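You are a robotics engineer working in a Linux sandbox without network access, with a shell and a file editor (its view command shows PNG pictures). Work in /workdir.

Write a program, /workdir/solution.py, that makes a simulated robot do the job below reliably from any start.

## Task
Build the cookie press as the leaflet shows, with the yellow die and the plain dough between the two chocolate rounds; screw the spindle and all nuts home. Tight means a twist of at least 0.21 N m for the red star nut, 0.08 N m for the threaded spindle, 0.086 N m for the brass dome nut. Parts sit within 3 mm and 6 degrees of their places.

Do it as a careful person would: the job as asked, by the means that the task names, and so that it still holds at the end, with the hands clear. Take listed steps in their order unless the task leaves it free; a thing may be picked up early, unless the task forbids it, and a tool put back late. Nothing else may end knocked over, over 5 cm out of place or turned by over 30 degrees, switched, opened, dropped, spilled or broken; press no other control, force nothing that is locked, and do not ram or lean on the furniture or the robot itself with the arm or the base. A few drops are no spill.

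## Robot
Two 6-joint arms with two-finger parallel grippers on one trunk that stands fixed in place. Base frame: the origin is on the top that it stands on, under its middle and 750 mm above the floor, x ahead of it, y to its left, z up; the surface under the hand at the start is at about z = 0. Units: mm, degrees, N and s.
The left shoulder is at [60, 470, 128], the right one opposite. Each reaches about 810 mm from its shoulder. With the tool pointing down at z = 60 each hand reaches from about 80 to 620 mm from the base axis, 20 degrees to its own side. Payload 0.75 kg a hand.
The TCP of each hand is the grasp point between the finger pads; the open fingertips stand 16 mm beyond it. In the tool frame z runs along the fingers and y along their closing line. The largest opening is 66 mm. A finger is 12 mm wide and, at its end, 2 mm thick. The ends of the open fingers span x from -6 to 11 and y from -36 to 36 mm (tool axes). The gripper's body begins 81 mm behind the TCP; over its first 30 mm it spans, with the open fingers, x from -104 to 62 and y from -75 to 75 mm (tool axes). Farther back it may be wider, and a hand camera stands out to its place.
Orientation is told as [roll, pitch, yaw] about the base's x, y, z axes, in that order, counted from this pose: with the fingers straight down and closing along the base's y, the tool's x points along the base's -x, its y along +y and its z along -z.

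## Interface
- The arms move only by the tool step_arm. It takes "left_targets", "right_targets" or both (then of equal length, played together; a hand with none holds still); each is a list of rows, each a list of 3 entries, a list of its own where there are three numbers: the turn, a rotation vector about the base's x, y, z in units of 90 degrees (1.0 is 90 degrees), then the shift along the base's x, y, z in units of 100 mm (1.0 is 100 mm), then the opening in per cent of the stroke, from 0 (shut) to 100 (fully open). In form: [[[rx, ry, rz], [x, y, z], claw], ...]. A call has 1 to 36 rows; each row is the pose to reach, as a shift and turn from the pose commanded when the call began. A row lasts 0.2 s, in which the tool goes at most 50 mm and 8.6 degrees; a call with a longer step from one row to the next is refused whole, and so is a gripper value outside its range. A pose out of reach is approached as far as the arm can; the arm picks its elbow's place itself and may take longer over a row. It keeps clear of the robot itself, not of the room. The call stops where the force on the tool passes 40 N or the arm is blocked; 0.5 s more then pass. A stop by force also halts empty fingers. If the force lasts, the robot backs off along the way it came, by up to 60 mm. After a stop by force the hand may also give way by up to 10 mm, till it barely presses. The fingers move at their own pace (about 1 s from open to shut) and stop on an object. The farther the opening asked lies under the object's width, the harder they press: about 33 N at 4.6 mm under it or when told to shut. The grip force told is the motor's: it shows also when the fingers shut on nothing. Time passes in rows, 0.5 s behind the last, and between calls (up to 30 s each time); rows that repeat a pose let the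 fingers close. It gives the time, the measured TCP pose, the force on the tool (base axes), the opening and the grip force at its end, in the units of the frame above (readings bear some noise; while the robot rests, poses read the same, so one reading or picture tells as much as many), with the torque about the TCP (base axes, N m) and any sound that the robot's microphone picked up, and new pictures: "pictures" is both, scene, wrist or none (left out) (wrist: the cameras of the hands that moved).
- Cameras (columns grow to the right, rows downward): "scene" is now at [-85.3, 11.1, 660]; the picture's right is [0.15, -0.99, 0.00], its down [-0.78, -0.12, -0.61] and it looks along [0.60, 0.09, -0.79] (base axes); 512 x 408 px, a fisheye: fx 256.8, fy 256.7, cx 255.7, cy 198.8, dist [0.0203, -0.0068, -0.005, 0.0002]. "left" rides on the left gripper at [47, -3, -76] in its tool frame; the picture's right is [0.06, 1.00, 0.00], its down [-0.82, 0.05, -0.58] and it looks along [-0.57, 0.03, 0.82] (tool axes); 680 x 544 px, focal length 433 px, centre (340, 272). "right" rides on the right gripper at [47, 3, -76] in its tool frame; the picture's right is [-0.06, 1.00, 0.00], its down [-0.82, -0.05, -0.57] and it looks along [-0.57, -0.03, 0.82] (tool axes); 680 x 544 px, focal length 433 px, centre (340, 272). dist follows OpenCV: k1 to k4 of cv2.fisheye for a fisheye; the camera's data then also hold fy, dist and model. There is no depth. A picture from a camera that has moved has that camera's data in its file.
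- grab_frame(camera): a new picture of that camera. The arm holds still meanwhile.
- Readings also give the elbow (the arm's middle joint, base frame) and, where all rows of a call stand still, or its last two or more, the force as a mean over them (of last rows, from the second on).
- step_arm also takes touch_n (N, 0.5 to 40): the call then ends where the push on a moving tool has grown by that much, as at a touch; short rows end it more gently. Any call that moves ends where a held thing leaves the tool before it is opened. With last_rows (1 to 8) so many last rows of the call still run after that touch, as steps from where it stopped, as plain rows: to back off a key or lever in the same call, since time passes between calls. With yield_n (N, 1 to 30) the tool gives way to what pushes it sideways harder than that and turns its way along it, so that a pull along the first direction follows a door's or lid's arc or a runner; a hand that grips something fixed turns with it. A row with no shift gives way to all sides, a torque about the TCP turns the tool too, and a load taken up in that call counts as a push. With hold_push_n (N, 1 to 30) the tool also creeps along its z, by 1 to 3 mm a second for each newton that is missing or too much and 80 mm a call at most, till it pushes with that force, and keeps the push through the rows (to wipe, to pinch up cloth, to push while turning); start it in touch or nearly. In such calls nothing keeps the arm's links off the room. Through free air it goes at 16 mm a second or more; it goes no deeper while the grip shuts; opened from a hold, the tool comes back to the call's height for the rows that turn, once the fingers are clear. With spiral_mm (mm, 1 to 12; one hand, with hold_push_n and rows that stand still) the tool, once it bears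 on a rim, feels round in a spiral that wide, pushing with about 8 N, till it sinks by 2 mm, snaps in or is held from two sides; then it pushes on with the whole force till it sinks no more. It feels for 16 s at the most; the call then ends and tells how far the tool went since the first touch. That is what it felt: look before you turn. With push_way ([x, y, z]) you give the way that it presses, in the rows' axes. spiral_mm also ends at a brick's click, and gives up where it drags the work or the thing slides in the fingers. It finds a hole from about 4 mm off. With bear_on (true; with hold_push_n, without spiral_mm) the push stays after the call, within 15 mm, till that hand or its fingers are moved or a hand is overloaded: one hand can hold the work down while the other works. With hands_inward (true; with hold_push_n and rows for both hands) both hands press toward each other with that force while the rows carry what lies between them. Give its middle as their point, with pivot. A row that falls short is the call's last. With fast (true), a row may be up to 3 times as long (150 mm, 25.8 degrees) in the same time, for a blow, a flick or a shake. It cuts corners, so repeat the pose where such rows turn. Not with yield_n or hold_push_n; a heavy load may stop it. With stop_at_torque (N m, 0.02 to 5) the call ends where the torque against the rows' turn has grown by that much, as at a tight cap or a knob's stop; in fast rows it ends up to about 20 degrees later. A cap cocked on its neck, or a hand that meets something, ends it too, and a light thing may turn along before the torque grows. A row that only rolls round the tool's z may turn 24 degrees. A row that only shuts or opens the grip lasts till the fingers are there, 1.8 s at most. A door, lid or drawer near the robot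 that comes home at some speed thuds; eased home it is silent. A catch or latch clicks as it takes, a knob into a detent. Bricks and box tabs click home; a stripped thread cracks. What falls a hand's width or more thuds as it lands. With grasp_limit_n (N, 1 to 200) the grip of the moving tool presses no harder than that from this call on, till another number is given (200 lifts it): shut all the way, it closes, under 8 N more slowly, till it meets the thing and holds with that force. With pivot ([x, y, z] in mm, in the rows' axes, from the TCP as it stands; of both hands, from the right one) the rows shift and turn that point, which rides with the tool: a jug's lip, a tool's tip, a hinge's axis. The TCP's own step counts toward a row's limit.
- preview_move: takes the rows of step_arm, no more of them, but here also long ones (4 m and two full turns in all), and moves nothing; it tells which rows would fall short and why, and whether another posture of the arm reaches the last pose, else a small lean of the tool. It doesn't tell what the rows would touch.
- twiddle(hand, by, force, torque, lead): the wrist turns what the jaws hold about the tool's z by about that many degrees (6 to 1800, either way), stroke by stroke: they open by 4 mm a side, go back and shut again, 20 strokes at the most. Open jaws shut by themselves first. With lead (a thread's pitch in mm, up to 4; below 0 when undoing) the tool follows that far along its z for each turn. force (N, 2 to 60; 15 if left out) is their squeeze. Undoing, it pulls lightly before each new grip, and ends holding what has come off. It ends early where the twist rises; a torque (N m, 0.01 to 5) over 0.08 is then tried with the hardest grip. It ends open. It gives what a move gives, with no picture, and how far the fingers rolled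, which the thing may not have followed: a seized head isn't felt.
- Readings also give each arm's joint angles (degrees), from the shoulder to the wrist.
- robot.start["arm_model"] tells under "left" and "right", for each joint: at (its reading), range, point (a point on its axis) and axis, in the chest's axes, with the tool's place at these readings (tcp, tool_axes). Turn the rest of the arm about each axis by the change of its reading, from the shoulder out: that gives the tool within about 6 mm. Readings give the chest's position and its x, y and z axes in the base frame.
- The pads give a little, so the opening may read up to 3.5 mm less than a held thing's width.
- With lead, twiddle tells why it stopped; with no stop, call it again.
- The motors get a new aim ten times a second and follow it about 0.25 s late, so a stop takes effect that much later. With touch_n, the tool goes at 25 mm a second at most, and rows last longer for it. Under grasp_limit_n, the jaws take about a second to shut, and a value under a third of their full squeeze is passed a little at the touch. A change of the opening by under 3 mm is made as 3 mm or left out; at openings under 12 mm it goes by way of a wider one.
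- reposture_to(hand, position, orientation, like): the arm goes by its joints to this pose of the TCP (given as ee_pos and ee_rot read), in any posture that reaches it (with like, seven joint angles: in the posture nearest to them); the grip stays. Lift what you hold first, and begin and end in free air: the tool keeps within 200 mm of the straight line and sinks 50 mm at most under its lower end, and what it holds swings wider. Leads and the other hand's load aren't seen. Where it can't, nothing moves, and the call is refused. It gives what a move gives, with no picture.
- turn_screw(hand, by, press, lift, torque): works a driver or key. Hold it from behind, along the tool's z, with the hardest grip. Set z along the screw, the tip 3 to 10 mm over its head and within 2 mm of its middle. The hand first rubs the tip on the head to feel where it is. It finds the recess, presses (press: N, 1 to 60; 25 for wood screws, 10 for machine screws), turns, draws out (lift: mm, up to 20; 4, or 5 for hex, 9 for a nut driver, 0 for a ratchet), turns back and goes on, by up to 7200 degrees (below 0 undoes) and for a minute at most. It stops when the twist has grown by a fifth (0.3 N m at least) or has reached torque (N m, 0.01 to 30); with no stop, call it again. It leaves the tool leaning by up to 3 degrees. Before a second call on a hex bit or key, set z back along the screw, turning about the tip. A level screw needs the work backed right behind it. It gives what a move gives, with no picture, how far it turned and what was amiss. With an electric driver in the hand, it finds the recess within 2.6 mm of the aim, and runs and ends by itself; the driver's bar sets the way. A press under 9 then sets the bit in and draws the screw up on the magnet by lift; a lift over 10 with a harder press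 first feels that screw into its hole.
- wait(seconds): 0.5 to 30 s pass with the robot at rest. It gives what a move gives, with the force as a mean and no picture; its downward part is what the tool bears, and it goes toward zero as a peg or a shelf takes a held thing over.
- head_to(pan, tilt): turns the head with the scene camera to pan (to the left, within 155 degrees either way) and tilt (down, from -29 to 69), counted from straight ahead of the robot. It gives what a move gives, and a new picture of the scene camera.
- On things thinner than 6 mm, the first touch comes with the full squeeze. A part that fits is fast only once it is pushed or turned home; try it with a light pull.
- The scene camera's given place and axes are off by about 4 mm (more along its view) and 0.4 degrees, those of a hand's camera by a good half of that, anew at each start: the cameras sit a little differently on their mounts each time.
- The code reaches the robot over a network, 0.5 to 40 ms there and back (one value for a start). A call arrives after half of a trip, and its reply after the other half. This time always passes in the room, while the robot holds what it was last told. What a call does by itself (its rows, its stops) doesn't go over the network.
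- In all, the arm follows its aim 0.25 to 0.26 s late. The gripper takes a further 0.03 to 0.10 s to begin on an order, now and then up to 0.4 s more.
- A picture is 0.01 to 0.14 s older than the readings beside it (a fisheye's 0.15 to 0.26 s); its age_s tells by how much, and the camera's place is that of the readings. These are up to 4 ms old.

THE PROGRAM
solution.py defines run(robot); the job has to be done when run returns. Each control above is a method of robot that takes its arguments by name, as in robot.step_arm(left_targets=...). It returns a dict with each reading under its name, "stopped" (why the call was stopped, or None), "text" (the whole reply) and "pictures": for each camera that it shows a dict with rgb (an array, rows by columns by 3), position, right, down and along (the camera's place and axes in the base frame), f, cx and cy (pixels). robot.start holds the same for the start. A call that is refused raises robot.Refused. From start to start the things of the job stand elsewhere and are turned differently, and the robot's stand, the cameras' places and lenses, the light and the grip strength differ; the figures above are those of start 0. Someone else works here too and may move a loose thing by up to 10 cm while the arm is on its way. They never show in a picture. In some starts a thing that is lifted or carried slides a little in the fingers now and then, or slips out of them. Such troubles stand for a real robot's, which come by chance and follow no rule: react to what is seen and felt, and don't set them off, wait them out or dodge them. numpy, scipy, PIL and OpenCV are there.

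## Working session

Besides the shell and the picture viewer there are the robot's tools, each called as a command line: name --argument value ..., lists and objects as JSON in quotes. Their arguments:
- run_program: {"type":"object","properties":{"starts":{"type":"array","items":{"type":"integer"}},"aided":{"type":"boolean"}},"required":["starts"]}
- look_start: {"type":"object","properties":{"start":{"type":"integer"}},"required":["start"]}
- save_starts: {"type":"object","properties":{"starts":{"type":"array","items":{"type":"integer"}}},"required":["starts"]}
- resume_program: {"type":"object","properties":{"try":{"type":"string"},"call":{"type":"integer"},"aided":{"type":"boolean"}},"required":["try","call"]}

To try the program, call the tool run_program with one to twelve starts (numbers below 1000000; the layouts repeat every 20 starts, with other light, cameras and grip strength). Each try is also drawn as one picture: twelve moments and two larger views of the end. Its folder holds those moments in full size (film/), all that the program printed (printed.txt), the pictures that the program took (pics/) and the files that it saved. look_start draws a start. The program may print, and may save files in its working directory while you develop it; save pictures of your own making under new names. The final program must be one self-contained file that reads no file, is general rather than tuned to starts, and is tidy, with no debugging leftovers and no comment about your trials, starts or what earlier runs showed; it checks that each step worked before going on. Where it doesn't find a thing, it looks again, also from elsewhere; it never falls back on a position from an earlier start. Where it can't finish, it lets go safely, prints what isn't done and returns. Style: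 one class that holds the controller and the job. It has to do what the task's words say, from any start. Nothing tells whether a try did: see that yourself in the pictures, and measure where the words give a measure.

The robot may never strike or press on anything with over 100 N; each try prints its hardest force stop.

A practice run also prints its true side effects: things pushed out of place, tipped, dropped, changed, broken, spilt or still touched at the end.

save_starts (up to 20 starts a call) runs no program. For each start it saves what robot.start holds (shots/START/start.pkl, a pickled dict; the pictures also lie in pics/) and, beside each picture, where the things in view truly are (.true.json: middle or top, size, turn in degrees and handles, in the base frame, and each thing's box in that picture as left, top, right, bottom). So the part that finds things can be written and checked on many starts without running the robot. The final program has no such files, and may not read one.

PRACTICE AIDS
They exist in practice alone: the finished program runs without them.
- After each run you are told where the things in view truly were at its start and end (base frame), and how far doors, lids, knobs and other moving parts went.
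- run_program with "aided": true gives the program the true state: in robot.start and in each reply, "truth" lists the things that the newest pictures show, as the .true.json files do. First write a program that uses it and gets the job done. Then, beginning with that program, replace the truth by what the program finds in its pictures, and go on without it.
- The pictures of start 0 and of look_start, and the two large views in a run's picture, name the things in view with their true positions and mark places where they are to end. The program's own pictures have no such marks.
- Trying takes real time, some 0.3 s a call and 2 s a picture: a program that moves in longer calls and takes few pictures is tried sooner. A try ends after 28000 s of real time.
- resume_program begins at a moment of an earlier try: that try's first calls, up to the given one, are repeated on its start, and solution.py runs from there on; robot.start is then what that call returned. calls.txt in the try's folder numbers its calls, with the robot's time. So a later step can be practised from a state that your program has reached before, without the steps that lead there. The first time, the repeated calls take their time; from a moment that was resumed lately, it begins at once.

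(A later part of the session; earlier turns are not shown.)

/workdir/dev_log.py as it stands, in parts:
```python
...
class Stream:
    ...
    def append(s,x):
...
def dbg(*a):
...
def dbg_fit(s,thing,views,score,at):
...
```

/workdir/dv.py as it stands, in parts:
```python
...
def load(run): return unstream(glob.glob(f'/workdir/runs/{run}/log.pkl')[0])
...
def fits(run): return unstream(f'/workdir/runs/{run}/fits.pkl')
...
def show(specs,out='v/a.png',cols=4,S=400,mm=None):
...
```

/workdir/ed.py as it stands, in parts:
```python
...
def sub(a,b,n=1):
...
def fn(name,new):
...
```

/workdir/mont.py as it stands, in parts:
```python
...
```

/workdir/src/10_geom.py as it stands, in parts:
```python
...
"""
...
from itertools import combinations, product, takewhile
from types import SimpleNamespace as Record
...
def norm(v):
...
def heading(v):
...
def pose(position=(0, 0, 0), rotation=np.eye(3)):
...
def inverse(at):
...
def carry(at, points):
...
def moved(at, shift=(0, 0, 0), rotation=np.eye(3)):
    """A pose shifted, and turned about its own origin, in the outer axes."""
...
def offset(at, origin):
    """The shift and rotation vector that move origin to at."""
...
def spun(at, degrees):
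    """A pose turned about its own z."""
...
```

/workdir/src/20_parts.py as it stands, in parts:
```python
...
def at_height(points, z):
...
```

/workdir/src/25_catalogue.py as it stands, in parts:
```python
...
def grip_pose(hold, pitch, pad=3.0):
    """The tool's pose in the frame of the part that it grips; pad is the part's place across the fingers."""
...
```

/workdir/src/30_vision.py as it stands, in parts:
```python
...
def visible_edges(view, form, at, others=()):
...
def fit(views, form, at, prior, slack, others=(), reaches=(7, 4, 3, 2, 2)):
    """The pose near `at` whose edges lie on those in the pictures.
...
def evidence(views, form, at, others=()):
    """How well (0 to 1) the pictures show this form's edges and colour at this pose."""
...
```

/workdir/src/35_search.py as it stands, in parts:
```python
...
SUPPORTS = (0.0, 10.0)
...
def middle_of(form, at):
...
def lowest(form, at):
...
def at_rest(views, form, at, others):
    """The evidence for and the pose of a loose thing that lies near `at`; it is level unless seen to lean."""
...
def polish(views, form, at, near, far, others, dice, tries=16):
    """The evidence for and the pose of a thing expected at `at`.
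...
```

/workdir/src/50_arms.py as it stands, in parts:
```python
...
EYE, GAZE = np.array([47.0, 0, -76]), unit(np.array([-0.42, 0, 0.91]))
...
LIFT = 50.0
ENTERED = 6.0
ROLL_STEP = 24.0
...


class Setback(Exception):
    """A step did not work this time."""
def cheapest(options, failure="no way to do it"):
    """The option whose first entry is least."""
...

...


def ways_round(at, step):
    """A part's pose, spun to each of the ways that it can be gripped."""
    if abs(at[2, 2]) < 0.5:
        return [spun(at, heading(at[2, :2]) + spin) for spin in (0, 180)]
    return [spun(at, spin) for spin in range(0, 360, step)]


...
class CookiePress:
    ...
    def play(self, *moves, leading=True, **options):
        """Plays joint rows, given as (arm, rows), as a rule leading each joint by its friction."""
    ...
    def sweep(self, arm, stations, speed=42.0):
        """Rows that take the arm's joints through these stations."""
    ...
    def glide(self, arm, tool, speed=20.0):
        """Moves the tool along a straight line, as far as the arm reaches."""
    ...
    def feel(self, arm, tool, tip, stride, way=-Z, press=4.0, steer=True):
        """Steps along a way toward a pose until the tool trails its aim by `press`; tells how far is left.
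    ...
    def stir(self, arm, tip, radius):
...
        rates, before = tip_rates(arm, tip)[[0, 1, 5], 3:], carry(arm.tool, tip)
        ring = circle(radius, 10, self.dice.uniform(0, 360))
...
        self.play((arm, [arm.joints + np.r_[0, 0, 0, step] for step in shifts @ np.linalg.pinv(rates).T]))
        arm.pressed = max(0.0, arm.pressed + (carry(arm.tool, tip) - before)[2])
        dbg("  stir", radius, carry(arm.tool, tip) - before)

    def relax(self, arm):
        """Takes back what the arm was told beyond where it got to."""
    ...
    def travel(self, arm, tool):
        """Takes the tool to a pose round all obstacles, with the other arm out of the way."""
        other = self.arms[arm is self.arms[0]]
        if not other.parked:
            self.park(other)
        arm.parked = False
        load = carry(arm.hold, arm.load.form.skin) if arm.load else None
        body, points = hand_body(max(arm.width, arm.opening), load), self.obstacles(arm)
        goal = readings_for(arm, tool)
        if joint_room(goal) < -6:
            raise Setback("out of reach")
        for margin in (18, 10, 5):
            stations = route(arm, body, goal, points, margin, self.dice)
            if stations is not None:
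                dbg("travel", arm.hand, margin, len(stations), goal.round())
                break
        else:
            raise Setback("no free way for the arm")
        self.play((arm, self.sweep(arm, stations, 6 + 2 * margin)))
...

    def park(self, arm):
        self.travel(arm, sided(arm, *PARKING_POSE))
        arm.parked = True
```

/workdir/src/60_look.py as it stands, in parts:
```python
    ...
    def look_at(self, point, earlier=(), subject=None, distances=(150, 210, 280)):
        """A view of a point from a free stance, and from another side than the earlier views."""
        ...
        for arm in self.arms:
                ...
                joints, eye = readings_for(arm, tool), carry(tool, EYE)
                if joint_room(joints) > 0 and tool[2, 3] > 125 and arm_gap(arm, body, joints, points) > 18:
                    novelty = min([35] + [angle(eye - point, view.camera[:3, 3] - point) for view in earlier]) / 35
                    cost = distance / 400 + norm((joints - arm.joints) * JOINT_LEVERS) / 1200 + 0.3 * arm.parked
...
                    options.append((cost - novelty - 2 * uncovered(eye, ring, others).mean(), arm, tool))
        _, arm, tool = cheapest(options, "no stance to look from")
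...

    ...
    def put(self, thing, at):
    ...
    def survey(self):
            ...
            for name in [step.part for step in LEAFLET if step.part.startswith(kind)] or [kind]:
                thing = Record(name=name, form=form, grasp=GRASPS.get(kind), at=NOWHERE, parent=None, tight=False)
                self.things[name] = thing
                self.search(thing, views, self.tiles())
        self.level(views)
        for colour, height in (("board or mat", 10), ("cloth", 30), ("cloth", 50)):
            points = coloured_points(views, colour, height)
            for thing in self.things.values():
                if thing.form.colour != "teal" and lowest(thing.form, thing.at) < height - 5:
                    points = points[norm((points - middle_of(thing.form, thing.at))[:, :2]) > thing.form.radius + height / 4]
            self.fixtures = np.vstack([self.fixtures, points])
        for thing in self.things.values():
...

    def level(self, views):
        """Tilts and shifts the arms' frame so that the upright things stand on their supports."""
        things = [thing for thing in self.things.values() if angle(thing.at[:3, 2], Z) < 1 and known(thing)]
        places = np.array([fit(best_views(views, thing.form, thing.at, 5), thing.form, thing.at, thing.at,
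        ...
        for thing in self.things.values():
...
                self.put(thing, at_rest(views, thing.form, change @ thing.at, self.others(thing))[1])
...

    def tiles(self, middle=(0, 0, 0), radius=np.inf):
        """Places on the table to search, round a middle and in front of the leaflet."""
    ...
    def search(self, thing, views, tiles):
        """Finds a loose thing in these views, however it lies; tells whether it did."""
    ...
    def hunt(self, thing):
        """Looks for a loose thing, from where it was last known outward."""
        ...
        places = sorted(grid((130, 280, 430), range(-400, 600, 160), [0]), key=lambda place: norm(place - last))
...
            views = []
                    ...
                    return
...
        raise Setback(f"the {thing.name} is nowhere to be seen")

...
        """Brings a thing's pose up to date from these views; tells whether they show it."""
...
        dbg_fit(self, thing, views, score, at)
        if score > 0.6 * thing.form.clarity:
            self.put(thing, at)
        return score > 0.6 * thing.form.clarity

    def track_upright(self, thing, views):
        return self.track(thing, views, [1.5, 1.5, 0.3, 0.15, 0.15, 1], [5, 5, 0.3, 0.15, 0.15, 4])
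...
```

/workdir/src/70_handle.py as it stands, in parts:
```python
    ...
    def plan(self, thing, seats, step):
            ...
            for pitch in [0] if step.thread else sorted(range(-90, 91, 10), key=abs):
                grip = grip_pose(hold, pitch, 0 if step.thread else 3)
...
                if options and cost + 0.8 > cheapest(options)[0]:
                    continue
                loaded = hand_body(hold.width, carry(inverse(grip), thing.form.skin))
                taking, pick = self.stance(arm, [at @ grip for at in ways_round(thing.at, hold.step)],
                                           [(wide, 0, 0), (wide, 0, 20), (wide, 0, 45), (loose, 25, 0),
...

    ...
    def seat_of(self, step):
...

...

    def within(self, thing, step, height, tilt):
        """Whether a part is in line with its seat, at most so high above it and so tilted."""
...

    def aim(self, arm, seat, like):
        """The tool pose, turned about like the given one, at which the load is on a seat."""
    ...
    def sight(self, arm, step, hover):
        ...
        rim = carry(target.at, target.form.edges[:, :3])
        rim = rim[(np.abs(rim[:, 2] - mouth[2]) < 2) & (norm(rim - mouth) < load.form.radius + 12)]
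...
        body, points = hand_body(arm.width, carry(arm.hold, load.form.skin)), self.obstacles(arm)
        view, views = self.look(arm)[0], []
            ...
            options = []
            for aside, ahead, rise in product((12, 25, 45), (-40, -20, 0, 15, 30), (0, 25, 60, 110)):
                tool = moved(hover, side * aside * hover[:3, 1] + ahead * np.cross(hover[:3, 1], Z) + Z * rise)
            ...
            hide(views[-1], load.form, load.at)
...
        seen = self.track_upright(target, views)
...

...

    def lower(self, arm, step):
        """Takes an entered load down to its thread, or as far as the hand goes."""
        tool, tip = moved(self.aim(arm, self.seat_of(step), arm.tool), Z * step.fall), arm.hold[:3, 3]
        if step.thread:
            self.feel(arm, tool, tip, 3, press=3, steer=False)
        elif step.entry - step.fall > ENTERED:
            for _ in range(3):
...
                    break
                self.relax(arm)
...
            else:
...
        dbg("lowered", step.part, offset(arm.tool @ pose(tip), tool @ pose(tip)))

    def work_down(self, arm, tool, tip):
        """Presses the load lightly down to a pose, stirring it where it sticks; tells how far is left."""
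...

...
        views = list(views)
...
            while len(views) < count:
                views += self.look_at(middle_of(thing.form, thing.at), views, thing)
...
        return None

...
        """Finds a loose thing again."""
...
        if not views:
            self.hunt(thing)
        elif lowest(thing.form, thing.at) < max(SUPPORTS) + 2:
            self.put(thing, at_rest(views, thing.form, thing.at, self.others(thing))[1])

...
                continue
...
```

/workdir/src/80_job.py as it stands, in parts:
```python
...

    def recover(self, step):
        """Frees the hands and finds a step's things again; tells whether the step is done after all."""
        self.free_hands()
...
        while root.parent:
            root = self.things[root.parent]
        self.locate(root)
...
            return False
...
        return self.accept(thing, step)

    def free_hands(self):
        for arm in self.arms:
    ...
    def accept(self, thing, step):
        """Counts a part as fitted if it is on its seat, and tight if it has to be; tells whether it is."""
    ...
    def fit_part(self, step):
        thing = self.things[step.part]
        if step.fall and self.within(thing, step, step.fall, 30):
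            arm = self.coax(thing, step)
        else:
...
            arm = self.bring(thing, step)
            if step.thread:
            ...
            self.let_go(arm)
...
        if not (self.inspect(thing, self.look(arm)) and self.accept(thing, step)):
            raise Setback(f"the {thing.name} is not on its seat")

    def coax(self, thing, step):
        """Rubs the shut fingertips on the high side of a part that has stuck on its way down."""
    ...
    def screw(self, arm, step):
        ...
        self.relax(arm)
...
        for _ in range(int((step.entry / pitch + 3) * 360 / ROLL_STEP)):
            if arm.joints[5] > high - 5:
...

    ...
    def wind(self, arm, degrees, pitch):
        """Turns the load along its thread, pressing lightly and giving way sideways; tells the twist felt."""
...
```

```bash
cd /workdir && head -20 src/10_geom.py && cat > /tmp/e.py <<'E'
from ed import *
# screwing
sub("""        while arm.joints[5] > low + ROLL_STEP:
            self.wind(arm, -ROLL_STEP, 0)
        twists, places, share = [], [], 0.0
""","""        twists, places, share = [], [carry(arm.tool, Z * 13)], 1.0
""")
# travel
sub("""                return self.play((arm, self.sweep(arm, stations, 6 + 2 * margin)))
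        raise Setback("no free way for the arm")
""","""                break
        else:
            raise Setback("no free way for the arm")
        self.play((arm, self.sweep(arm, stations, 6 + 2 * margin)))
        if self.reply[arm.hand + "_ft_force"][2] > 11:
            self.glide(arm, moved(arm.tool, Z * LIFT))
            raise Setback("the hand has come down on something")
""")
# stir
sub('''        """Swings a point of the tool once round a circle by the wrist, pressing on as before."""''',
'''        """Swings a point of the tool once round a circle by the wrist, wriggling it and pressing on as before."""''')
sub("shifts = at_height(np.vstack([ring, ring[0], [0, 0]]), 0)","shifts = at_height(np.vstack([ring, ring[0], [0, 0]]), 0.7 * radius * np.tile([1, 0, -1, 0], 3))")
# sight
sub("""< load.form.radius + 12)][::2]
""","""< load.form.radius + 12)]
        rim = np.vstack([rim[::2], rim[::4] - Z * 40])
""")
sub("(0, 15, 30), (0, 25, 60, 110)","(-40, -20, 0, 15, 30), (0, 25, 60, 110)")
fn("lower",'''
    def lower(self, arm, step):
        """Takes an entered load down to its thread, or as far as the hand goes."""
        tool, tip = moved(self.aim(arm, self.seat_of(step), arm.tool), Z * step.fall), arm.hold[:3, 3]
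        if step.thread:
            self.feel(arm, tool, tip, 3, press=3, steer=False)
        elif step.entry - step.fall > ENTERED:
            for _ in range(3):
                left = self.work_down(arm, tool, tip)
                if left < 4:
                    break
                self.relax(arm)
                self.feel(arm, moved(tool, Z * (left + 4)), tip, 3, Z)
            else:
                raise Setback(f"the {step.part} sticks on its way down")
        dbg("lowered", step.part, offset(arm.tool @ pose(tip), tool @ pose(tip)))
''')
sub("""                cost = (pitch / 45) ** 2 + abs(pitch) / 100
                if options and cost + 0.8 > cheapest(options)[0]:
                    continue
                grip = grip_pose(hold, pitch, 0 if step.thread else 3)
""","""                grip = grip_pose(hold, pitch, 0 if step.thread else 3)
                seen_end_on = thing.form.height > 60 and abs(carry(grip, EYE)[0]) < 22
                cost = (pitch / 45) ** 2 + abs(pitch) / 100 + seen_end_on
                if options and cost + 0.8 > cheapest(options)[0]:
                    continue
""")
# looking
sub("tool[2, 3] > 90 and","tool[2, 3] > 125 and")
sub("""+ 0.3 * arm.parked
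""","""+ 0.3 * arm.parked
                    cost += self.dice.uniform(0, 0.15)
""")
fn("track",'''
    def track(self, thing, views, near, far, guesses=()):
        """Brings a thing's pose up to date from these views; tells whether they show it."""
        score, at = max((polish(views, thing.form, at, near, far, self.others(thing), self.dice)
                         for at in (thing.at, *guesses)), key=lambda hit: hit[0])
        dbg_fit(self, thing, views, score, at)
        if score > 0.6 * thing.form.clarity:
            self.put(thing, at)
        return score > 0.6 * thing.form.clarity
''')
fn("inspect",'''
    def inspect(self, thing, views=(), guesses=()):
        """Two views that show a thing about where it is thought or guessed to be, or None."""
        views = list(views)
        for count in (2, 3, 4):
            while len(views) < count:
                views += self.look_at(middle_of(thing.form, thing.at), views, thing)
            if self.track(thing, views[-2:], [1.5, 1.5, 1.5, 1.5, 1.5, 10], [3, 3, 5, 6, 6, 20], guesses):
                return views[-2:]
        return None
''')
fn("locate",'''
    def locate(self, thing, views=(), guesses=()):
        """Finds a loose thing again."""
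        views = known(thing) and self.inspect(thing, views, guesses)
        if not views:
            self.hunt(thing)
        elif lowest(thing.form, thing.at) < max(SUPPORTS) + 2:
            self.put(thing, at_rest(views, thing.form, thing.at, self.others(thing))[1])

    def review(self, thing):
        """Sees that a thing and its loose neighbours lie where they did, and finds those that don't."""
        middle = middle_of(thing.form, thing.at)
        views = self.look_at(middle, (), thing, (280, 340))
        for other in self.things.values():
            form, at, others = other.form, other.at, self.others(other)
            if other.parent or norm(middle_of(form, at) - middle) > 160 or visible_edges(views[0], form, at, others).share < 0.6:
                continue
            dbg("  review", other.name, round(evidence(views, form, fit(views, form, at, at, [2, 2, 0.3, 0.1, 0.1, 2], others), others) / form.clarity, 2))
            if evidence(views, form, fit(views, form, at, at, [2, 2, 0.3, 0.1, 0.1, 2], others), others) < 0.55 * form.clarity:
                self.locate(other)
''')
sub("for place in [last] + places if thing.at[2, 3] > -50 else places:","for place in [last] + places if known(thing) else places:")
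sub("""        raise Setback(f"the {thing.name} is nowhere to be seen")""","""        self.put(thing, NOWHERE)
        raise Setback(f"the {thing.name} is nowhere to be seen")""")
sub("at=pose(-Z * 1e3), parent","at=NOWHERE, parent")
sub("self.put(load, pose(-Z * 1e3))","self.put(load, NOWHERE)")
sub("< 1 and thing.at[2, 3] > -5]","< 1 and known(thing)]")
sub("            if thing.at[2, 3] > -5:","            if known(thing):")
sub("""ROLL_STEP = 24.0
""","""ROLL_STEP = 24.0
NOWHERE = pose(-Z * 1e3)
""")
sub('''def ways_round(''','''def known(thing):
    return thing.at[2, 3] > -100


def ways_round(''')
sub("""        missing = []
""","")
sub("""                if not self.search(thing, views, self.tiles()):
                    missing.append(thing)
""","""                self.search(thing, views, self.tiles())
""")
sub("""        for thing in missing:
            self.hunt(thing)
""","""        for thing in self.things.values():
            if not known(thing):
                with suppress(Setback):
                    self.hunt(thing)
""")
sub("from itertools import","from contextlib import suppress\nfrom itertools import")
fn("recover",'''
    def recover(self, step):
        """Frees the hands and finds a step's things again; tells whether the step is done after all."""
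        self.free_hands()
        thing, root = self.things[step.part], self.things[step.onto or step.part]
        while root.parent:
            root = self.things[root.parent]
        self.locate(root)
        if root is thing:
            return False
        seat = self.seat_for(thing, step)
        near = norm((thing.at - seat)[:2, 3]) < 40
        self.locate(thing, (), [moved(seat, Z * rise) for rise in np.arange(0, step.entry, 9) if near])
        return self.accept(thing, step)
''')
sub("""        self.put(thing, spun(self.seat_of(step), heading((inverse(self.seat_of(step)) @ thing.at)[:3, 0])))
""","""        self.put(thing, self.seat_for(thing, step))
""")
sub('''    def within(self''','''    def seat_for(self, thing, step):
        """A part's seat, turned as the part is."""
        return spun(self.seat_of(step), heading((inverse(self.seat_of(step)) @ thing.at)[:3, 0]))

    def within(self''')
sub("""        thing = self.things[step.part]
        if step.fall and self.within(thing, step, step.fall, 30):
            arm = self.coax(thing, step)
        else:
""","""        thing = self.things[step.part]
        if step.fall and self.within(thing, step, step.fall, 30):
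            arm = self.coax(thing, step)
        else:
            self.review(thing)
""")
E
./py /tmp/e.py; sed -i 's/ROBOT.t+330/ROBOT.t+520/; s/s.t>2700/s.t>3300/' dev_log.py; python mk.py 16 && python lint.py
```

```text
"""Builds the cookie press.

The arms are first calibrated on the leaflet with their hand cameras.  The base
is slid to where both arms reach it.  Then each part is found by its outline,
gripped, measured in the fingers, lined up with its seat by sight, set in by
feel, and looked at again.  Lengths are in mm and angles in degrees; a pose is
a 4 x 4 matrix in the base frame unless its name says otherwise.
"""
from itertools import combinations, product, takewhile
from types import SimpleNamespace as Record

import cv2
import numpy as np
from scipy import sparse
from scipy.sparse.csgraph import connected_components, dijkstra

# ---------------------------------------------------------------- geometry

X, Y, Z = np.eye(3)
DOWN = np.diag([-1.0, 1.0, -1.0])
never used restore
never used os
```

run_program --starts '[27,24,23,22]' --aided true

```text
start 27: the program ran to its end; ended at 1928 s after 1425 calls; force stops 0; side effects: none; picture: runs/026_start27/film.png
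truly, at the start (base frame, mm): cookie press base middle [266.0, 104.0, 101.0], turned 117.0 degrees; drip dish middle [250.0, -73.0, 18.0], turned -87.0 degrees; cradle plate middle [265.0, 392.0, 15.0], turned -90.0 degrees; brass die cup middle [328.0, -69.0, 25.0], turned -87.0 degrees; yellow flower die middle [257.0, -217.0, 15.0], turned -87.0 degrees; clear press barrel middle [410.0, -36.0, 50.0], turned 133.0 degrees; chocolate dough round middle [331.0, -141.0, 21.0], turned -87.0 degrees; plain dough round middle [335.0, -213.0, 21.0], turned -87.0 degrees; chocolate dough round middle [338.0, -285.0, 21.0], turned -87.0 degrees; white piston middle [425.0, -139.0, 23.0], turned 15.0 degrees; spacer tube middle [430.0, 450.0, 65.0], turned -90.0 degrees; spacer tube middle [430.0, 395.0, 65.0], turned -90.0 degrees; press bridge middle [343.0, 392.0, 20.0], turned -90.0 degrees; black hand grip middle [420.0, 267.0, 16.0], turned -90.0 degrees; red star nut middle [260.0, 263.0, 19.0], turned -90.0 degrees; red star nut middle [322.0, 263.0, 19.0], turned -90.0 degrees
truly, at the end (base frame, mm): cookie press base middle [165.0, 54.0, 101.0], turned 172.0 degrees; cradle plate middle [165.0, 54.0, 57.0], turned -8.0 degrees; brass die cup middle [165.0, 54.0, 67.0], turned -124.0 degrees; yellow flower die middle [165.0, 54.0, 69.0], turned -86.0 degrees; clear press barrel middle [166.0, 55.0, 114.0], turned 170.0 degrees; chocolate dough round middle [166.0, 54.0, 85.0], turned -52.0 degrees; plain dough round middle [167.0, 56.0, 107.0], turned -52.0 degrees; chocolate dough round middle [167.0, 54.0, 129.0], turned -40.0 degrees; white piston middle [166.0, 56.0, 153.0], turned 53.0 degrees; spacer tube middle [101.0, 62.0, 117.0], turned -177.0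 degrees; spacer tube middle [229.0, 45.0, 117.0], turned -133.0 degrees; press bridge middle [166.0, 54.0, 182.0], turned -8.0 degrees; black hand grip middle [166.0, 54.0, 238.0], turned -119.0 degrees; red star nut middle [228.0, 45.0, 194.0], turned -150.0 degrees; red star nut middle [102.0, 62.0, 194.0], turned -172.0 degrees; threaded spindle middle [166.0, 54.0, 211.0], turned -143.0 degrees
The cookie press is built.

start 24: the program ran to its end; ended at 2193 s after 1573 calls; force stops 0; side effects: none; picture: runs/026_start24/film.png
truly, at the start (base frame, mm): cookie press base middle [293.0, 198.0, 101.0], turned -179.0 degrees; drip dish middle [267.0, -17.0, 18.0], turned -90.0 degrees; cradle plate middle [265.0, 442.0, 15.0], turned -90.0 degrees; brass die cup middle [345.0, -17.0, 25.0], turned -90.0 degrees; yellow flower die middle [267.0, -161.0, 15.0], turned -90.0 degrees; clear press barrel middle [423.0, -17.0, 50.0], turned -90.0 degrees; chocolate dough round middle [345.0, -89.0, 21.0], turned -90.0 degrees; plain dough round middle [345.0, -161.0, 21.0], turned -90.0 degrees; chocolate dough round middle [345.0, -233.0, 21.0], turned -90.0 degrees; white piston middle [422.0, -204.0, 23.0], turned -179.0 degrees; spacer tube middle [430.0, 500.0, 65.0], turned -90.0 degrees; spacer tube middle [430.0, 445.0, 65.0], turned -90.0 degrees; press bridge middle [343.0, 442.0, 20.0], turned -90.0 degrees; black hand grip middle [420.0, 317.0, 16.0], turned -90.0 degrees; red star nut middle [351.0, 569.0, 9.0], turned -177.0 degrees; red star nut middle [438.0, 542.0, 11.0], turned -149.0 degrees
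truly, at the end (base frame, mm): cookie press base middle [161.0, 59.0, 101.0], turned -155.0 degrees; cradle plate middle [161.0, 58.0, 57.0], turned -155.0 degrees; brass die cup middle [162.0, 57.0, 67.0], turned -173.0 degrees; yellow flower die middle [162.0, 57.0, 69.0], turned -150.0 degrees; clear press barrel middle [161.0, 58.0, 114.0], turned -29.0 degrees; chocolate dough round middle [160.0, 58.0, 85.0], turned -113.0 degrees; plain dough round middle [163.0, 58.0, 107.0], turned -48.0 degrees; chocolate dough round middle [162.0, 57.0, 129.0], turned -50.0 degrees; white piston middle [161.0, 58.0, 153.0], turned -144.0 degrees; spacer tube middle [103.0, 31.0, 117.0], turned -175.0 degrees; spacer tube middle [219.0, 86.0, 117.0], turned -164.0 degrees; press bridge middle [161.0, 59.0, 182.0], turned -155.0 degrees; black hand grip middle [161.0, 59.0, 238.0], turned -120.0 degrees; red star nut middle [219.0, 86.0, 194.0], turned 90.0 degrees; red star nut middle [103.0, 32.0, 194.0], turned 13.0 degrees; threaded spindle middle [161.0, 59.0, 211.0], turned 128.0 degrees
The cookie press is built.

start 23: the program ran to its end; ended at 1300 s after 706 calls; force stops 0; side effects: none; picture: runs/026_start23/film.png
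truly, at the start (base frame, mm): cookie press base middle [395.0, 88.0, 101.0], turned 94.0 degrees; drip dish middle [267.0, -67.0, 18.0], turned -90.0 degrees; cradle plate middle [245.0, 389.0, 15.0], turned -85.0 degrees; brass die cup middle [345.0, -67.0, 25.0], turned -90.0 degrees; yellow flower die middle [267.0, -211.0, 15.0], turned -90.0 degrees; clear press barrel middle [421.0, -119.0, 50.0], turned 112.0 degrees; chocolate dough round middle [345.0, -139.0, 21.0], turned -90.0 degrees; plain dough round middle [362.0, -226.0, 21.0], turned 25.0 degrees; chocolate dough round middle [345.0, -283.0, 21.0], turned -90.0 degrees; white piston middle [454.0, -207.0, 23.0], turned -69.0 degrees; spacer tube middle [405.0, 460.0, 65.0], turned -85.0 degrees; spacer tube middle [409.0, 405.0, 65.0], turned -85.0 degrees; press bridge middle [323.0, 395.0, 20.0], turned -85.0 degrees; black hand grip middle [410.0, 277.0, 16.0], turned -85.0 degrees; red star nut middle [250.0, 260.0, 19.0], turned -85.0 degrees; red star nut middle [312.0, 265.0, 19.0], turned -85.0 degrees
truly, at the end (base frame, mm): cookie press base middle [172.0, 52.0, 101.0], turned 156.0 degrees; cradle plate middle [172.0, 53.0, 57.0], turned -24.0 degrees; brass die cup middle [171.0, 53.0, 67.0], turned 164.0 degrees; clear press barrel middle [171.0, 54.0, 114.0], turned 134.0 degrees; chocolate dough round middle [169.0, 54.0, 129.0], turned -44.0 degrees; white piston middle [170.0, 53.0, 153.0], turned -17.0 degrees; spacer tube middle [334.0, 108.0, 55.0], turned -132.0 degrees; spacer tube middle [113.0, 79.0, 117.0], turned -152.0 degrees; press bridge middle [323.0, 395.0, 20.0], turned -85.0 degrees; black hand grip middle [410.0, 277.0, 16.0], turned -85.0 degrees;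 red star nut middle [250.0, 260.0, 19.0], turned -85.0 degrees; red star nut middle [312.0, 265.0, 19.0], turned -85.0 degrees; threaded spindle middle [376.0, 355.0, 22.0], turned 4.0 degrees; brass dome nut middle [425.0, -286.0, 21.0], turned -89.0 degrees; green tea towel middle [288.0, -459.0, 21.0], its own corners [[374.0, -562.0, 7.0], [255.0, -477.0, 1.0], [186.0, -376.0, 35.0], [401.0, -497.0, 18.0]], 19% lying open; blue bar die middle [269.0, -289.0, 15.0], turned -89.0 degrees
Gave up: the base is no longer there. Not in place: spacer 2, bridge, star nut 1, star nut 2, spindle, hand grip, dome nut.

start 22: the program ran to its end; ended at 1985 s after 1461 calls; force stops 0; side effects: none; picture: runs/026_start22/film.png
truly, at the start (base frame, mm): cookie press base middle [337.0, 51.0, 101.0], turned -12.0 degrees; drip dish middle [317.0, -117.0, 18.0], turned -90.0 degrees; cradle plate middle [292.0, 382.0, 15.0], turned 84.0 degrees; brass die cup middle [394.0, -91.0, 25.0], turned 92.0 degrees; yellow flower die middle [307.0, -260.0, 15.0], turned -168.0 degrees; clear press barrel middle [473.0, -117.0, 50.0], turned -90.0 degrees; chocolate dough round middle [395.0, -189.0, 21.0], turned -90.0 degrees; plain dough round middle [411.0, -279.0, 21.0], turned -113.0 degrees; chocolate dough round middle [395.0, -333.0, 21.0], turned -90.0 degrees; white piston middle [523.0, -210.0, 19.0], turned -64.0 degrees; spacer tube middle [480.0, 400.0, 65.0], turned -90.0 degrees; spacer tube middle [480.0, 345.0, 65.0], turned -90.0 degrees; press bridge middle [389.0, 393.0, 20.0], turned 79.0 degrees; black hand grip middle [462.0, 194.0, 16.0], turned 151.0 degrees; red star nut middle [310.0, 213.0, 19.0], turned -90.0 degrees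; red star nut middle [470.0, 442.0, 11.0], turned 85.0 degrees
truly, at the end (base frame, mm): cookie press base middle [167.0, 54.0, 101.0], turned -21.0 degrees; cradle plate middle [167.0, 54.0, 57.0], turned -21.0 degrees; brass die cup middle [167.0, 54.0, 67.0], turned -170.0 degrees; yellow flower die middle [167.0, 54.0, 69.0], turned -71.0 degrees; clear press barrel middle [166.0, 54.0, 114.0], turned -58.0 degrees; white piston middle [165.0, 54.0, 153.0], turned -10.0 degrees; spacer tube middle [227.0, 30.0, 117.0], turned -161.0 degrees; spacer tube middle [108.0, 77.0, 117.0], turned -148.0 degrees; press bridge middle [168.0, 53.0, 182.0], turned 158.0 degrees; black hand grip middle [168.0, 53.0, 238.0], turned 92.0 degrees; red star nut middle [107.0, 77.0, 194.0], turned 176.0 degrees; red star nut middle [226.0, 30.0, 194.0], turned -137.0 degrees; threaded spindle middle [168.0, 53.0, 211.0], turned 176.0 degrees; brass dome nut middle [168.0, 53.0, 255.0], turned 45.0 degrees; blue bar die middle [317.0, -333.0, 15.0], turned -90.0 degrees; green tea towel middle [338.0, -509.0, 21.0], its own corners [[424.0, -612.0, 7.0], [305.0, -527.0, 1.0], [236.0, -426.0, 35.0], [451.0, -547.0, 18.0]], 19% lying open
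The cookie press is built.
```

View /workdir/runs/026_start22/film.png

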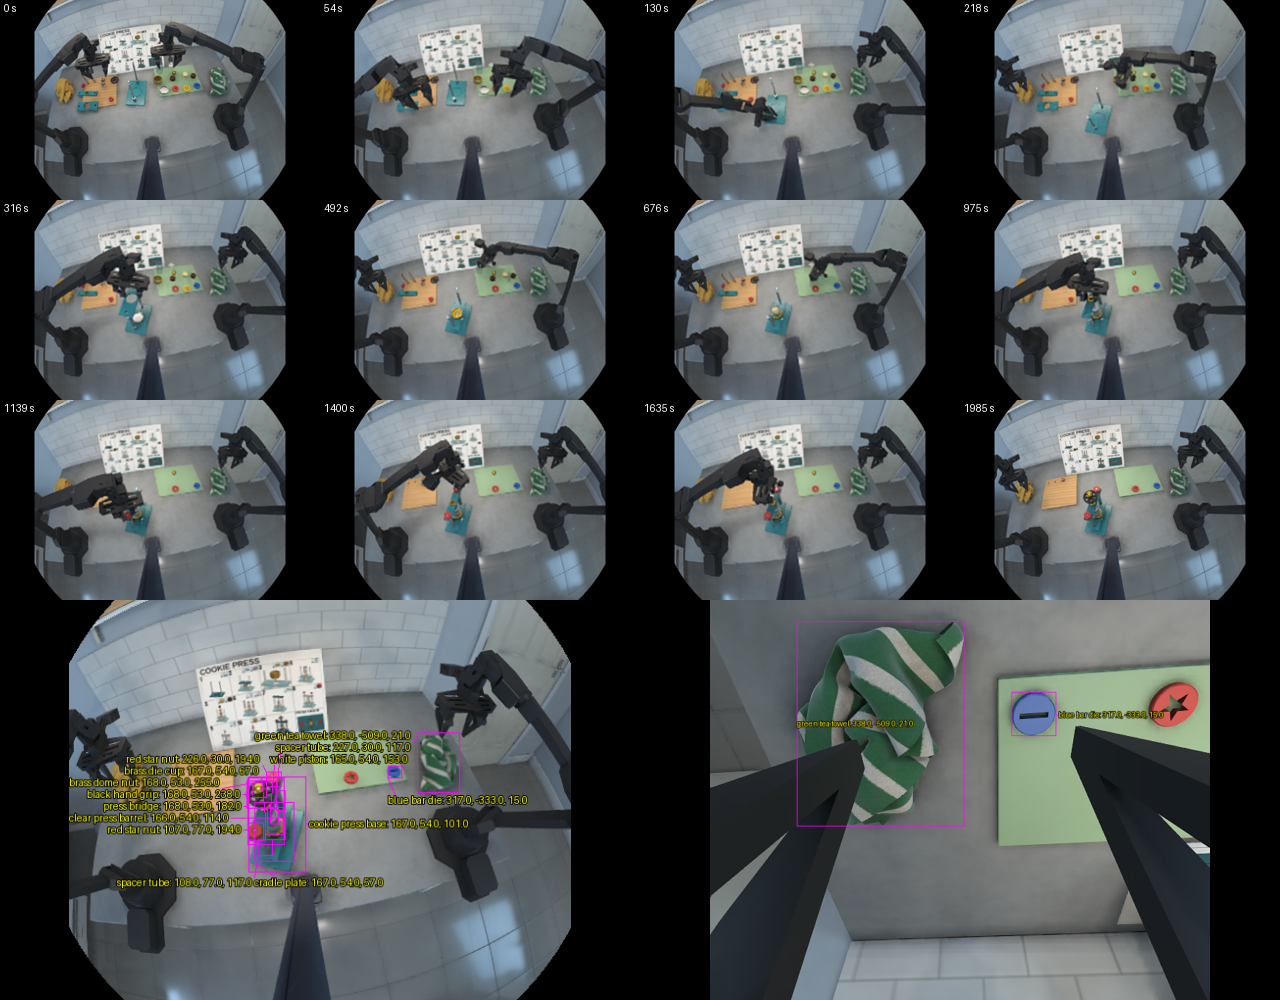

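```bash
cd /workdir; cp -r src /tmp/src026; ./sm 026 8 | cut -c1-200; ./lv 026_start22 | awk '/STATE 14/{f=1} f' | grep -v "option\|travel\|settle\|review" | awk '/lowered spindle/{n++} n>=2' | grep "roll\|share\|TIGHT\|lowered\|entered\|within\|gripped" | awk '/roll/{printf "%s/%s ",$5,$(NF-2); next} {print "\n" $0}' | grep -v '^$' | cut -c1-420 | head -50
```

```text
== 026_start22 -1@76 0@186 -1@286 1@286 2@356 3@409 4@477 5@539 6@598 7@662 8@726 9@786 10@867 11@939 12@989 13@1205 14@1436 15@1650 16@1698 
[129 268s] SETBACK dish the dish is not on its seat
[791 1197s] TIGHT star nut 1 0.7401658699866971
[1007 1427s] TIGHT star nut 2 0.8720655418402998
[1189 1641s] TIGHT spindle 0.9816785429027277
[1455 1973s] TIGHT dome nut 2.522258188212561
[1461 1985s] END cpu 333 MB 397
The cookie press is built.
== 026_start23 -1@72 0@203 -1@276 1@276 2@345 3@405 4@502 5@559 6@610 7@674 8@729 9@786 10@863 
[511 896s] SETBACK spacer 2 the base is no longer there
[546 968s] SETBACK spacer 2 the base is no longer there
[584 1049s] SETBACK spacer 2 the base is no longer there
[622 1126s] SETBACK spacer 2 the base is no longer there
[660 1206s] SETBACK spacer 2 the base is no longer there
[696 1282s] SETBACK spacer 2 the base is no longer there
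[706 1300s] END cpu 321 MB 389
Gave up: the base is no longer there. Not in place: spacer 2, bridge, star nut 1, star nut 2, spindl
== 026_start24 -1@74 0@195 -1@338 1@338 2@459 3@513 4@585 5@642 6@698 7@760 8@812 9@869 10@948 11@1035 12@1088 13@1311 14@1550 15@1859 16@1914 
[114 229s] ODD ['stopped in row 8 (left hand): the held thing left the tool; the commanded pose is now the measured one']
[114 229s] SETBACK dish stopped in row 8 (left hand): the held thing left the tool; the commanded pose is now the measured one
[176 351s] SETBACK cradle the cradle is no longer there
[844 1303s] TIGHT star nut 1 2.0545417647887234
[1065 1540s] TIGHT star nut 2 1.2422378881594227
[1115 1624s] ODD ['stopped in row 5 (left hand): the held thing left the tool; the commanded pose is now the measured one']
[1115 1624s] SETBACK spindle stopped in row 5 (left hand): the held thing left the tool; the commanded pose is now the measured one
[1134 1661s] ODD ['stopped in row 5 (left hand): the held thing left the tool; the commanded pose is now the measured one']
The cookie press is built.
== 026_start27 -1@73 0@141 -1@219 1@219 2@289 3@342 4@401 5@455 6@504 7@558 8@612 9@666 10@743 11@817 12@879 13@1151 14@1368 15@1534 16@1599 
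[369 644s] replanned True
[532 890s] SETBACK star nut 1 the star nut 1 is no longer there
[755 1143s] TIGHT star nut 1 -0.10263724146381037
[960 1360s] TIGHT star nut 2 0.004267329235943862
[1112 1525s] TIGHT spindle -0.6570067332077656
[1185 1650s] SETBACK dome nut no grip takes the dome nut to its place
[1419 1914s] TIGHT dome nut 3.6463142753638067
[1425 1928s] END cpu 313 MB 394
The cookie press is built.
[1070 1527s] lowered spindle [0.9 -1.37 16.22 -0.84 -0.23 0.06]
0/T 24/T 48/T 72/T 96/T 120/T 144/T 165/T 
[1088 1546s] gripped spindle 26.0 29.3
-127/T -103/T -79/T -55/T -31/T -7/T 17/T 41/T 65/T 89/T 113/T 138/T 161/T 
[1108 1565s] gripped spindle 26.0 30.4
-131/T -106/T -83/T -59/T -35/T -11/T 13/T 37/T 62/T 85/T 109/T 133/T 157/T 165/T 
[1131 1588s] gripped spindle 26.0 29.8
-127/T -103/T -79/T -55/T -31/T -6/T 17/T 41/T 65/T 89/T 114/T 137/T 161/T 
[1155 1611s] gripped spindle 26.0 30.2
-131/T -107/T -83/T -59/T -35/T -10/T -10/T -10/T -10/T -10/T 
[1165 1618s] share 0.06 0.09
13/T 38/T 62/T 85/T 109/T 134/T 158/T 165/T 165/T 165/T 165/T 165/T 
[1177 1627s] share 0.58 0.09
[1184 1638s] gripped spindle 26.0 30.0
-138/T -138/T -138/T -138/T -138/T 
[1189 1641s] share 1.18 0.09
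[1189 1641s] TIGHT spindle 0.9816785429027277
[1194 1650s] within spindle [0.68 -0.39 1.06] 0.4
[1196 1656s] within hand grip [322.73 43.33 -223.44] 0.3
[1204 1667s] gripped hand grip 55.0 29.7
[1216 1689s] entered hand grip 7.0 [-0.33 0.54 16.01 0.75 0.39 -0.32]
[1218 1690s] lowered hand grip [0.58 -0.33 0.55 0.72 0.14 -0.06]
[1223 1698s] within hand grip [0.1 0.18 0.09] 0.3
[1234 1723s] gripped dome nut 23.8 30.1
[1251 1749s] within dome nut [-100.2 -103.05 -242.77] 0.3
[1265 1777s] gripped dome nut 23.8 30.1
[1283 1809s] entered dome nut 1.3 [0.11 0.06 9.75 -1.4 -0.29 0.08]
[1283 1809s] lowered dome nut [0.11 0.06 9.75 -1.4 -0.29 0.]
1/T 25/T 49/T 73/T 97/T 121/T 145/T 166/T 
[1300 1826s] gripped dome nut 23.8 29.6
-140/T -116/T -93/T -69/T -44/T -21/T 3/T 27/T 52/T 76/T 99/T 124/T 147/T 166/T 
[1323 1849s] gripped dome nut 24.0 30.2
-141/T -117/T -93/T -69/T -45/T -21/T 3/T 27/T 51/T 75/T 99/T 123/T 147/T 166/T 
[1347 1872s] gripped dome nut 23.8 30.3
-141/T -117/T -92/T -92/T -92/T -92/T -92/T 
[1354 1877s] share -0.04 0.09
-69/T -44/T -21/T 3/T 27/T 51/T 75/T 100/T 123/T 147/T 166/T 
[1377 1900s] gripped dome nut 23.8 29.8
-140/T -116/T -93/T -69/T -45/T -21/T 3/T 27/T 51/T 75/T 99/T 123/T 148/T 165/T 
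[1399 1921s] gripped dome nut 24.0 30.4
-141/T -117/T -93/T -69/T -45/T -21/T 3/T 3/T 3/T 3/T 3/T 
[1410 1930s] share 0.07 0.09
27/T 51/T 75/T 75/T 75/T 75/T 75/T 
[1417 1935s] share 0.16 0.09
98/T 122/T 146/T 165/T 
[1429 1949s] gripped dome nut 23.8 29.8
-142/T -118/T -94/T -70/T -46/T -22/T 2/T 26/T 50/T 75/T 99/T 122/T 147/T 165/T 
[1450 1969s] gripped dome nut 23.8 30.2
-142/T -142/T -141/T -141/T -141/T 
[1455 1973s] share 1.15 0.09
```

```bash
cd /workdir && cat > exp/tw.py <<'E'
import re,sys,glob
for d in sorted(glob.glob('runs/'+sys.argv[1]+'*')):
    L=open(d+'/log.txt').read().splitlines();S=[];tot=0;lq=None
    for l in L:
        m=re.search(r'roll q6 (-?\d+) \[(.*?)\] .* T (\S+) (\S+)(.*)',l)
        if m:
            q=int(m[1]);ys=re.findall(r'(\d+)\.0\], (-?\d+)',m[5])
            if lq is not None and q>lq: tot+=q-lq
            elif lq is not None and q<lq-50: tot+=24
            S.append((('' if lq is not None and abs(q-lq)<2 else f'| {q}'+(f"({','.join(y for z,y in ys)})" if ys else '')+':')+str(round(float(m[3])*100))));lq=q
        if 'gripped' in l: S.append('G')
        if 'lowered' in l: S=[];tot=0;lq=None
        if 'TIGHT' in l: print(d[-4:],l.split('TIGHT')[1][:16],'turns %.1f'%(tot/360),*S[-int(sys.argv[2]):])
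E
python exp/tw.py 026 22; ./lv 026_start23 | awk -F'[][ ]' '$2>490 && $2<512' | grep -v "feel\|settle\|review" | cut -c1-130;  ./lv 026_start27 | awk -F'[][ ]' '$2>1150 && $2<1230' | grep -v "feel\|settle\|review\|travel" | cut -c1-130|head -40
```

```text
rt22  star nut 1 0.74 turns 6.1 | -89(7):10 | -65(-18):13 | -41(-41):12 | -17(-65):11 | 7(-89):10 | 31(-113):12 | 54(-137):15 | 78(-161):29 24 18 18 20 | 97(-179):62 48 39 32 32 | 103(176):66 53 47 46 31
rt22  star nut 2 0.87 turns 6.1 | -65(57):10 | -41(33):9 | -17(9):13 | 7(-15):11 | 31(-39):11 | 55(-63):9 | 79(-87):8 | 103(-111):23 17 16 13 20 | 124(-131):58 46 33 41 25 | 131(-137):68 62 48 39 37
rt22  spindle 0.98167 turns 4.0 13 8 11 7 | 13:11 | 38:3 | 62:9 | 85:8 | 109:11 | 134:7 | 158:10 | 165:17 17 21 13 16 G | -138:22 25 25 23 26
rt22  dome nut 2.5222 turns 6.0 | 165:10 G | -142:7 | -118:7 | -94:4 | -70:5 | -46:9 | -22:7 | 2:5 | 26:7 | 50:10 | 75:8 | 99:5 | 122:6 | 147:11 | 165:9 G | -142:38 33 29 22 17
rt24  star nut 1 2.05 turns 6.1 | 7(164):10 | 31(140):15 | 55(116):41 38 30 21 21 | 68(103):54 41 43 23 22 | 77(94):69 54 45 29 35 | 81(91):78 63 49 41 38
rt24  star nut 2 1.24 turns 6.1 | 106(-72):11 | 130(-96):10 | 154(-120):11 | 166(-132):12 G | -110(-156):10 | -86(-180):10 | -63(156):9 | -38(132):12 | -14(108):8 | 9(84):5 | 33(60):11 | 57(37):23 17 10 11 14 | 80(14):62 56 49 43 38
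rt24  spindle 0.14192 turns 4.0 | -83:7 | -59:9 | -35:12 | -11:11 | 13:10 | 37:11 | 61:10 | 85:10 | 109:10 | 133:9 | 157:14 | 164:22 18 13 11 15 G | -134:90 84 82 84 81
rt24  dome nut 3.8275 turns 6.1 | -69:10 | -45:10 | -21:9 | 3:7 | 27:6 | 51:11 | 75:10 | 99:12 | 123:8 | 147:10 | 165:12 G | -141:22 25 18 15 18 | -132:53 30 28 20 17
rt27  star nut 1 -0.1 turns 6.1 | 10(-95):11 | 35(-119):11 | 58(-142):18 16 17 18 13 | 80(-164):52 42 38 33 34 | 86(-169):65 51 45 34 27 | 90(-172):71 55 55 46 38
rt27  star nut 2 0.00 turns 6.1 | -113(45):13 | -90(21):8 | -66(-3):10 | -42(-27):9 | -18(-51):11 | 6(-75):8 | 30(-99):10 | 54(-122):20 19 20 15 14 | 75(-144):48 46 39 30 27 | 82(-150):73 58 47 40 38
rt27  spindle -0.6570 turns 4.0 | -80:14 | -56:11 | -32:8 | -8:11 | 15:10 | 39:13 | 63:11 | 87:8 | 111:9 | 135:6 | 159:17 13 16 13 12 | 166:12 G | -127:66 62 63 66 54
rt27  dome nut 3.6463 turns 6.0 | -104:9 | -80:11 | -57:43 22 21 18 18 | -49:44 31 22 22 15 | -44:36 25 25 24 16 | -41:30 28 27 19 21
[492 863s] fit spacer 1 0.74 [-0.84 1.26 1.21 -0.06 -0.15 -0.] [113.87 79.93 62.26]
[492 863s] within spacer 1 [1.29 -0.79 1.21] 0.2
[492 863s] STATE 10 call 492
[492 863s] travel left 18 2 [-43. -4. 18. 27. 88. -110.]
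[494 869s] option left 10 0.44 1.23 [-1. 10. 10. -2. 82. -0.] [-66. 16. -9. -5. 76. -160.]
[494 869s] option left -20 0.43 0.56 [-1. -9. 35. -1. 47. -2.] [-68. 10. 0. 0. 62. -4.]
[494 869s] within spacer 2 [20.06 -468.63 -51.66] 0.1
[494 869s] travel left 18 1 [-1. -15. 32. -1. 56. -2.]
[496 874s] fit spacer 2 0.69 [0.72 0.1 0.06 -0.01 0. -0.] [411.16 458.01 9.64]
[504 883s] gripped spacer 2 16.7 33.0
[505 885s] travel left 18 2 [-68. 13. -35. -0. 94. -3.]
[507 890s] fit spacer 2 0.74 [-0.26 -0.81 -0.25 -0.14 -0.09 -0.01] [234.11 21.87 221.23]
[507 890s] travel left 18 2 [-65. 4. -20. -1. 89. 0.]
[509 894s] fit spacer 2 0.73 [-0.31 -0.4 -0.32 -0.1 -0.06 -0.] [232.19 68.69 212.68]
[509 894s] travel left 18 1 [-73. 4. -22. 1. 90. -7.]
[511 896s] fit spacer 2 0.69 [0.21 -0.07 -0.2 -0.02 0.08 0.02] [192.1 47.68 216.09]
[511 896s] fit base 0.16 [0.11 0.22 -0.01 0.03 0.01 -0.01] [172.93 51.84 -0.85]
[511 896s] SETBACK spacer 2 the base is no longer there
[511 896s] travel left 18 2 [-84. 20. -6. 0. 59. -4.]
[1151 1589s] lowered hand grip [0.05 0.35 1.33 -1.14 -0.3 -0.04]
[1157 1599s] fit hand grip 0.69 [0.06 -0.32 -0.53 0.26 -0.19 0.07] [165.65 54.67 229.03]
[1157 1599s] within hand grip [0.22 -0.24 -0.53] 0.3
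[1157 1599s] STATE 16 call 1157
[1159 1606s] option right 0 0.59 0.69 [29. 22. 8. 0. 60. -1.] [82. 16. 20. 0. 54. 2.]
[1159 1606s] option right -10 0.58 0.7 [28. 17. 18. 0. 46. -2.] [83. 13. 25. -0. 41. 3.]
[1159 1606s] option right 10 0.57 0.77 [29. 29. -2. -0. 74. -1.] [86. 24. 9. -6. 66. -32.]
[1159 1606s] option right -20 0.62 0.77 [28. 12. 27. 1. 31. -2.] [83. 11. 31. -2. 28. 5.]
[1159 1606s] option right 20 0.62 0.82 [29. 36. -13. -0. 87. -1.] [74. 25. 9. 15. 72. 37.]
[1162 1618s] fit dome nut 0.58 [-0.03 -0.47 -0.15 0. -0. 0.] [432.61 -263.32 10.4]
[1170 1626s] gripped dome nut 24.0 32.7
[1173 1634s] fit dome nut 0.56 [0.45 -1.47 2.98 -0.01 -0.51 -2.4] [110.17 -91.92 22.52]
[1185 1650s] fit dome nut 0.71 [0.59 0.52 -3.13 -0.13 0.09 0.02] [111.49 -87.29 -0.57]
[1185 1650s] SETBACK dome nut no grip takes the dome nut to its place
[1189 1660s] fit base 0.67 [0.36 1.04 -0.57 -0.14 -0.34 -1.27] [164.34 53.61 -0.78]
[1193 1673s] fit dome nut 0.73 [-0.15 0.45 -0.88 0.01 0. -0.] [111.31 -86.81 -1.73]
[1193 1673s] within dome nut [35.42 -150.49 -241.98] 0.3
[1195 1677s] option left 0 1.31 1.03 [-85. 49. -37. -1. 77. 3.] [-76. 14. -25. -1. 99. -1.]
[1195 1677s] within dome nut [35.42 -150.49 -241.98] 0.3
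[1198 1690s] fit dome nut 0.66 [0.05 -0.96 -0.08 0. -0. -0.] [111.54 -87.74 -0.77]
[1212 1704s] gripped dome nut 24.0 32.6
[1215 1710s] fit dome nut 0.54 [-0.15 1.96 2.93 0.83 1.58 0.39] [164.89 54.07 277.16]
[1217 1712s] fit dome nut 0.54 [0.03 -0.12 0.03 -0.46 -0.24 -0.] [195.92 49.89 268.35]
[1219 1716s] fit dome nut 0.57 [0.34 0.14 -0.07 -0.16 -0.04 0.] [149.26 36.82 268.83]
[1219 1716s] fit spindle 0.45 [-1.33 -1.94 0.68 0.12 0.04 -0.03] [165.56 55.49 167.09]
[1225 1726s] stir 1.5 [-0.01 -0.07 -0.03]
[1227 1730s] stir 2.5 [-0.03 -0.02 -0.09]
[1228 1733s] stir 3.5 [-0.02 0.08 -0.34]
[1228 1733s] entered dome nut -0.2 [-0.51 0.23 11.21 -1.98 0.06 -0.51]
[1228 1733s] lowered dome nut [-0.51 0.23 11.21 -1.99 0.07 0.]
[1228 1733s] STATE dome nut call 1228
```

```bash
cd /workdir && grep -h ODD runs/026_*/log.txt | grep -v "left the tool" | head; cat > /tmp/a.py <<'E'
from dv import *
import re,collections
show([('026_start27','dome',1162,1173),('026_start27','dome',1198,1215),('026_start22','dome',1456,1470),('026_start22','dome',1235,1251)],cols=5,S=300,mm=42)
D=collections.defaultdict(list)
for run in sorted(glob.glob('runs/02[56]_*')):
    run=run[5:];G=[(int(a),b) for a,b in re.findall(r'\[(\d+) \d+s\] gripped ([a-z ]+)',open(f'runs/{run}/log.txt').read())]
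    F=fits(run)
    for c,n in G:
        f=[f for f in F if c<f[0]<=c+5 and f[1].startswith(n.strip())]
        if f and n.strip()!='base':
            f=f[0];tool=f[6][0][3];o=offset(f[3],f[2]);D[n.strip()].append(np.r_[tool[:3,:3].T@o[:3],tool[:3,:3].T@o[3:]])
for k,v in D.items(): print(k,len(v),np.median(v,0).round(1),(np.subtract(*np.percentile(v,[84,16],0))/2).round(1))
E
./py /tmp/a.py
```

```text
dish 12 [ 0.1  0.2 -0.3  0.1  0.2  0. ] [0.3 0.4 0.5 0.5 0.9 0. ]
cradle 12 [-0.2 -0.1  0.2  0.1 -0.1  0. ] [0.6 0.3 0.2 0.1 0.1 0.2]
yellow die 11 [-0.4 -0.   0.3 -0.   0.9 -0. ] [0.4 0.7 0.2 0.  0.2 0. ]
cup 10 [ 0.3  0.1  0.1  0.  -0.1  0. ] [0.5 0.4 0.7 0.6 0.9 0.1]
barrel 10 [-0.4  0.2  0.3 -0.1 -0.1 -0.1] [0.9 0.6 1.3 0.1 0.6 0.8]
chocolate dough 20 [-0.7 -0.   0.7 -0.   0.  -0. ] [0.6 0.  0.5 0.  0.1 0.2]
plain dough 10 [-0.3 -0.   0.   0.   0.   0. ] [0.4 0.  0.4 0.  0.1 0.1]
piston 10 [-0.2  0.3  0.3  0.  -0.5 -0. ] [0.6 0.7 0.1 0.1 0.2 0.1]
spacer 35 [-0.3 -0.2  0.2 -0.1  0.   0. ] [0.3 0.4 0.2 0.2 0.2 0.1]
bridge 7 [-0.3  0.2 -0.1  0.1 -0.2  0.1] [0.6 0.4 0.3 0.1 0.2 0.2]
star nut 11 [-0.3  0.3 -0.1  0.1  0.2 -0. ] [1.  0.8 0.6 0.3 0.3 0.1]
spindle 6 [ 0.5 -0.1  0.4  0.4  1.  -0.2] [0.9 0.3 1.3 0.4 0.6 0.8]
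hand grip 3 [-0.4  0.9  0.2 -0.4  0.7  0.2] [0.4 0.5 0.1 0.2 0.2 0.1]
dome nut 6 [ 0.5  0.1 -0.7  0.1  0.1  0. ] [0.6 0.5 1.6 0.4 0.6 0.4]
```

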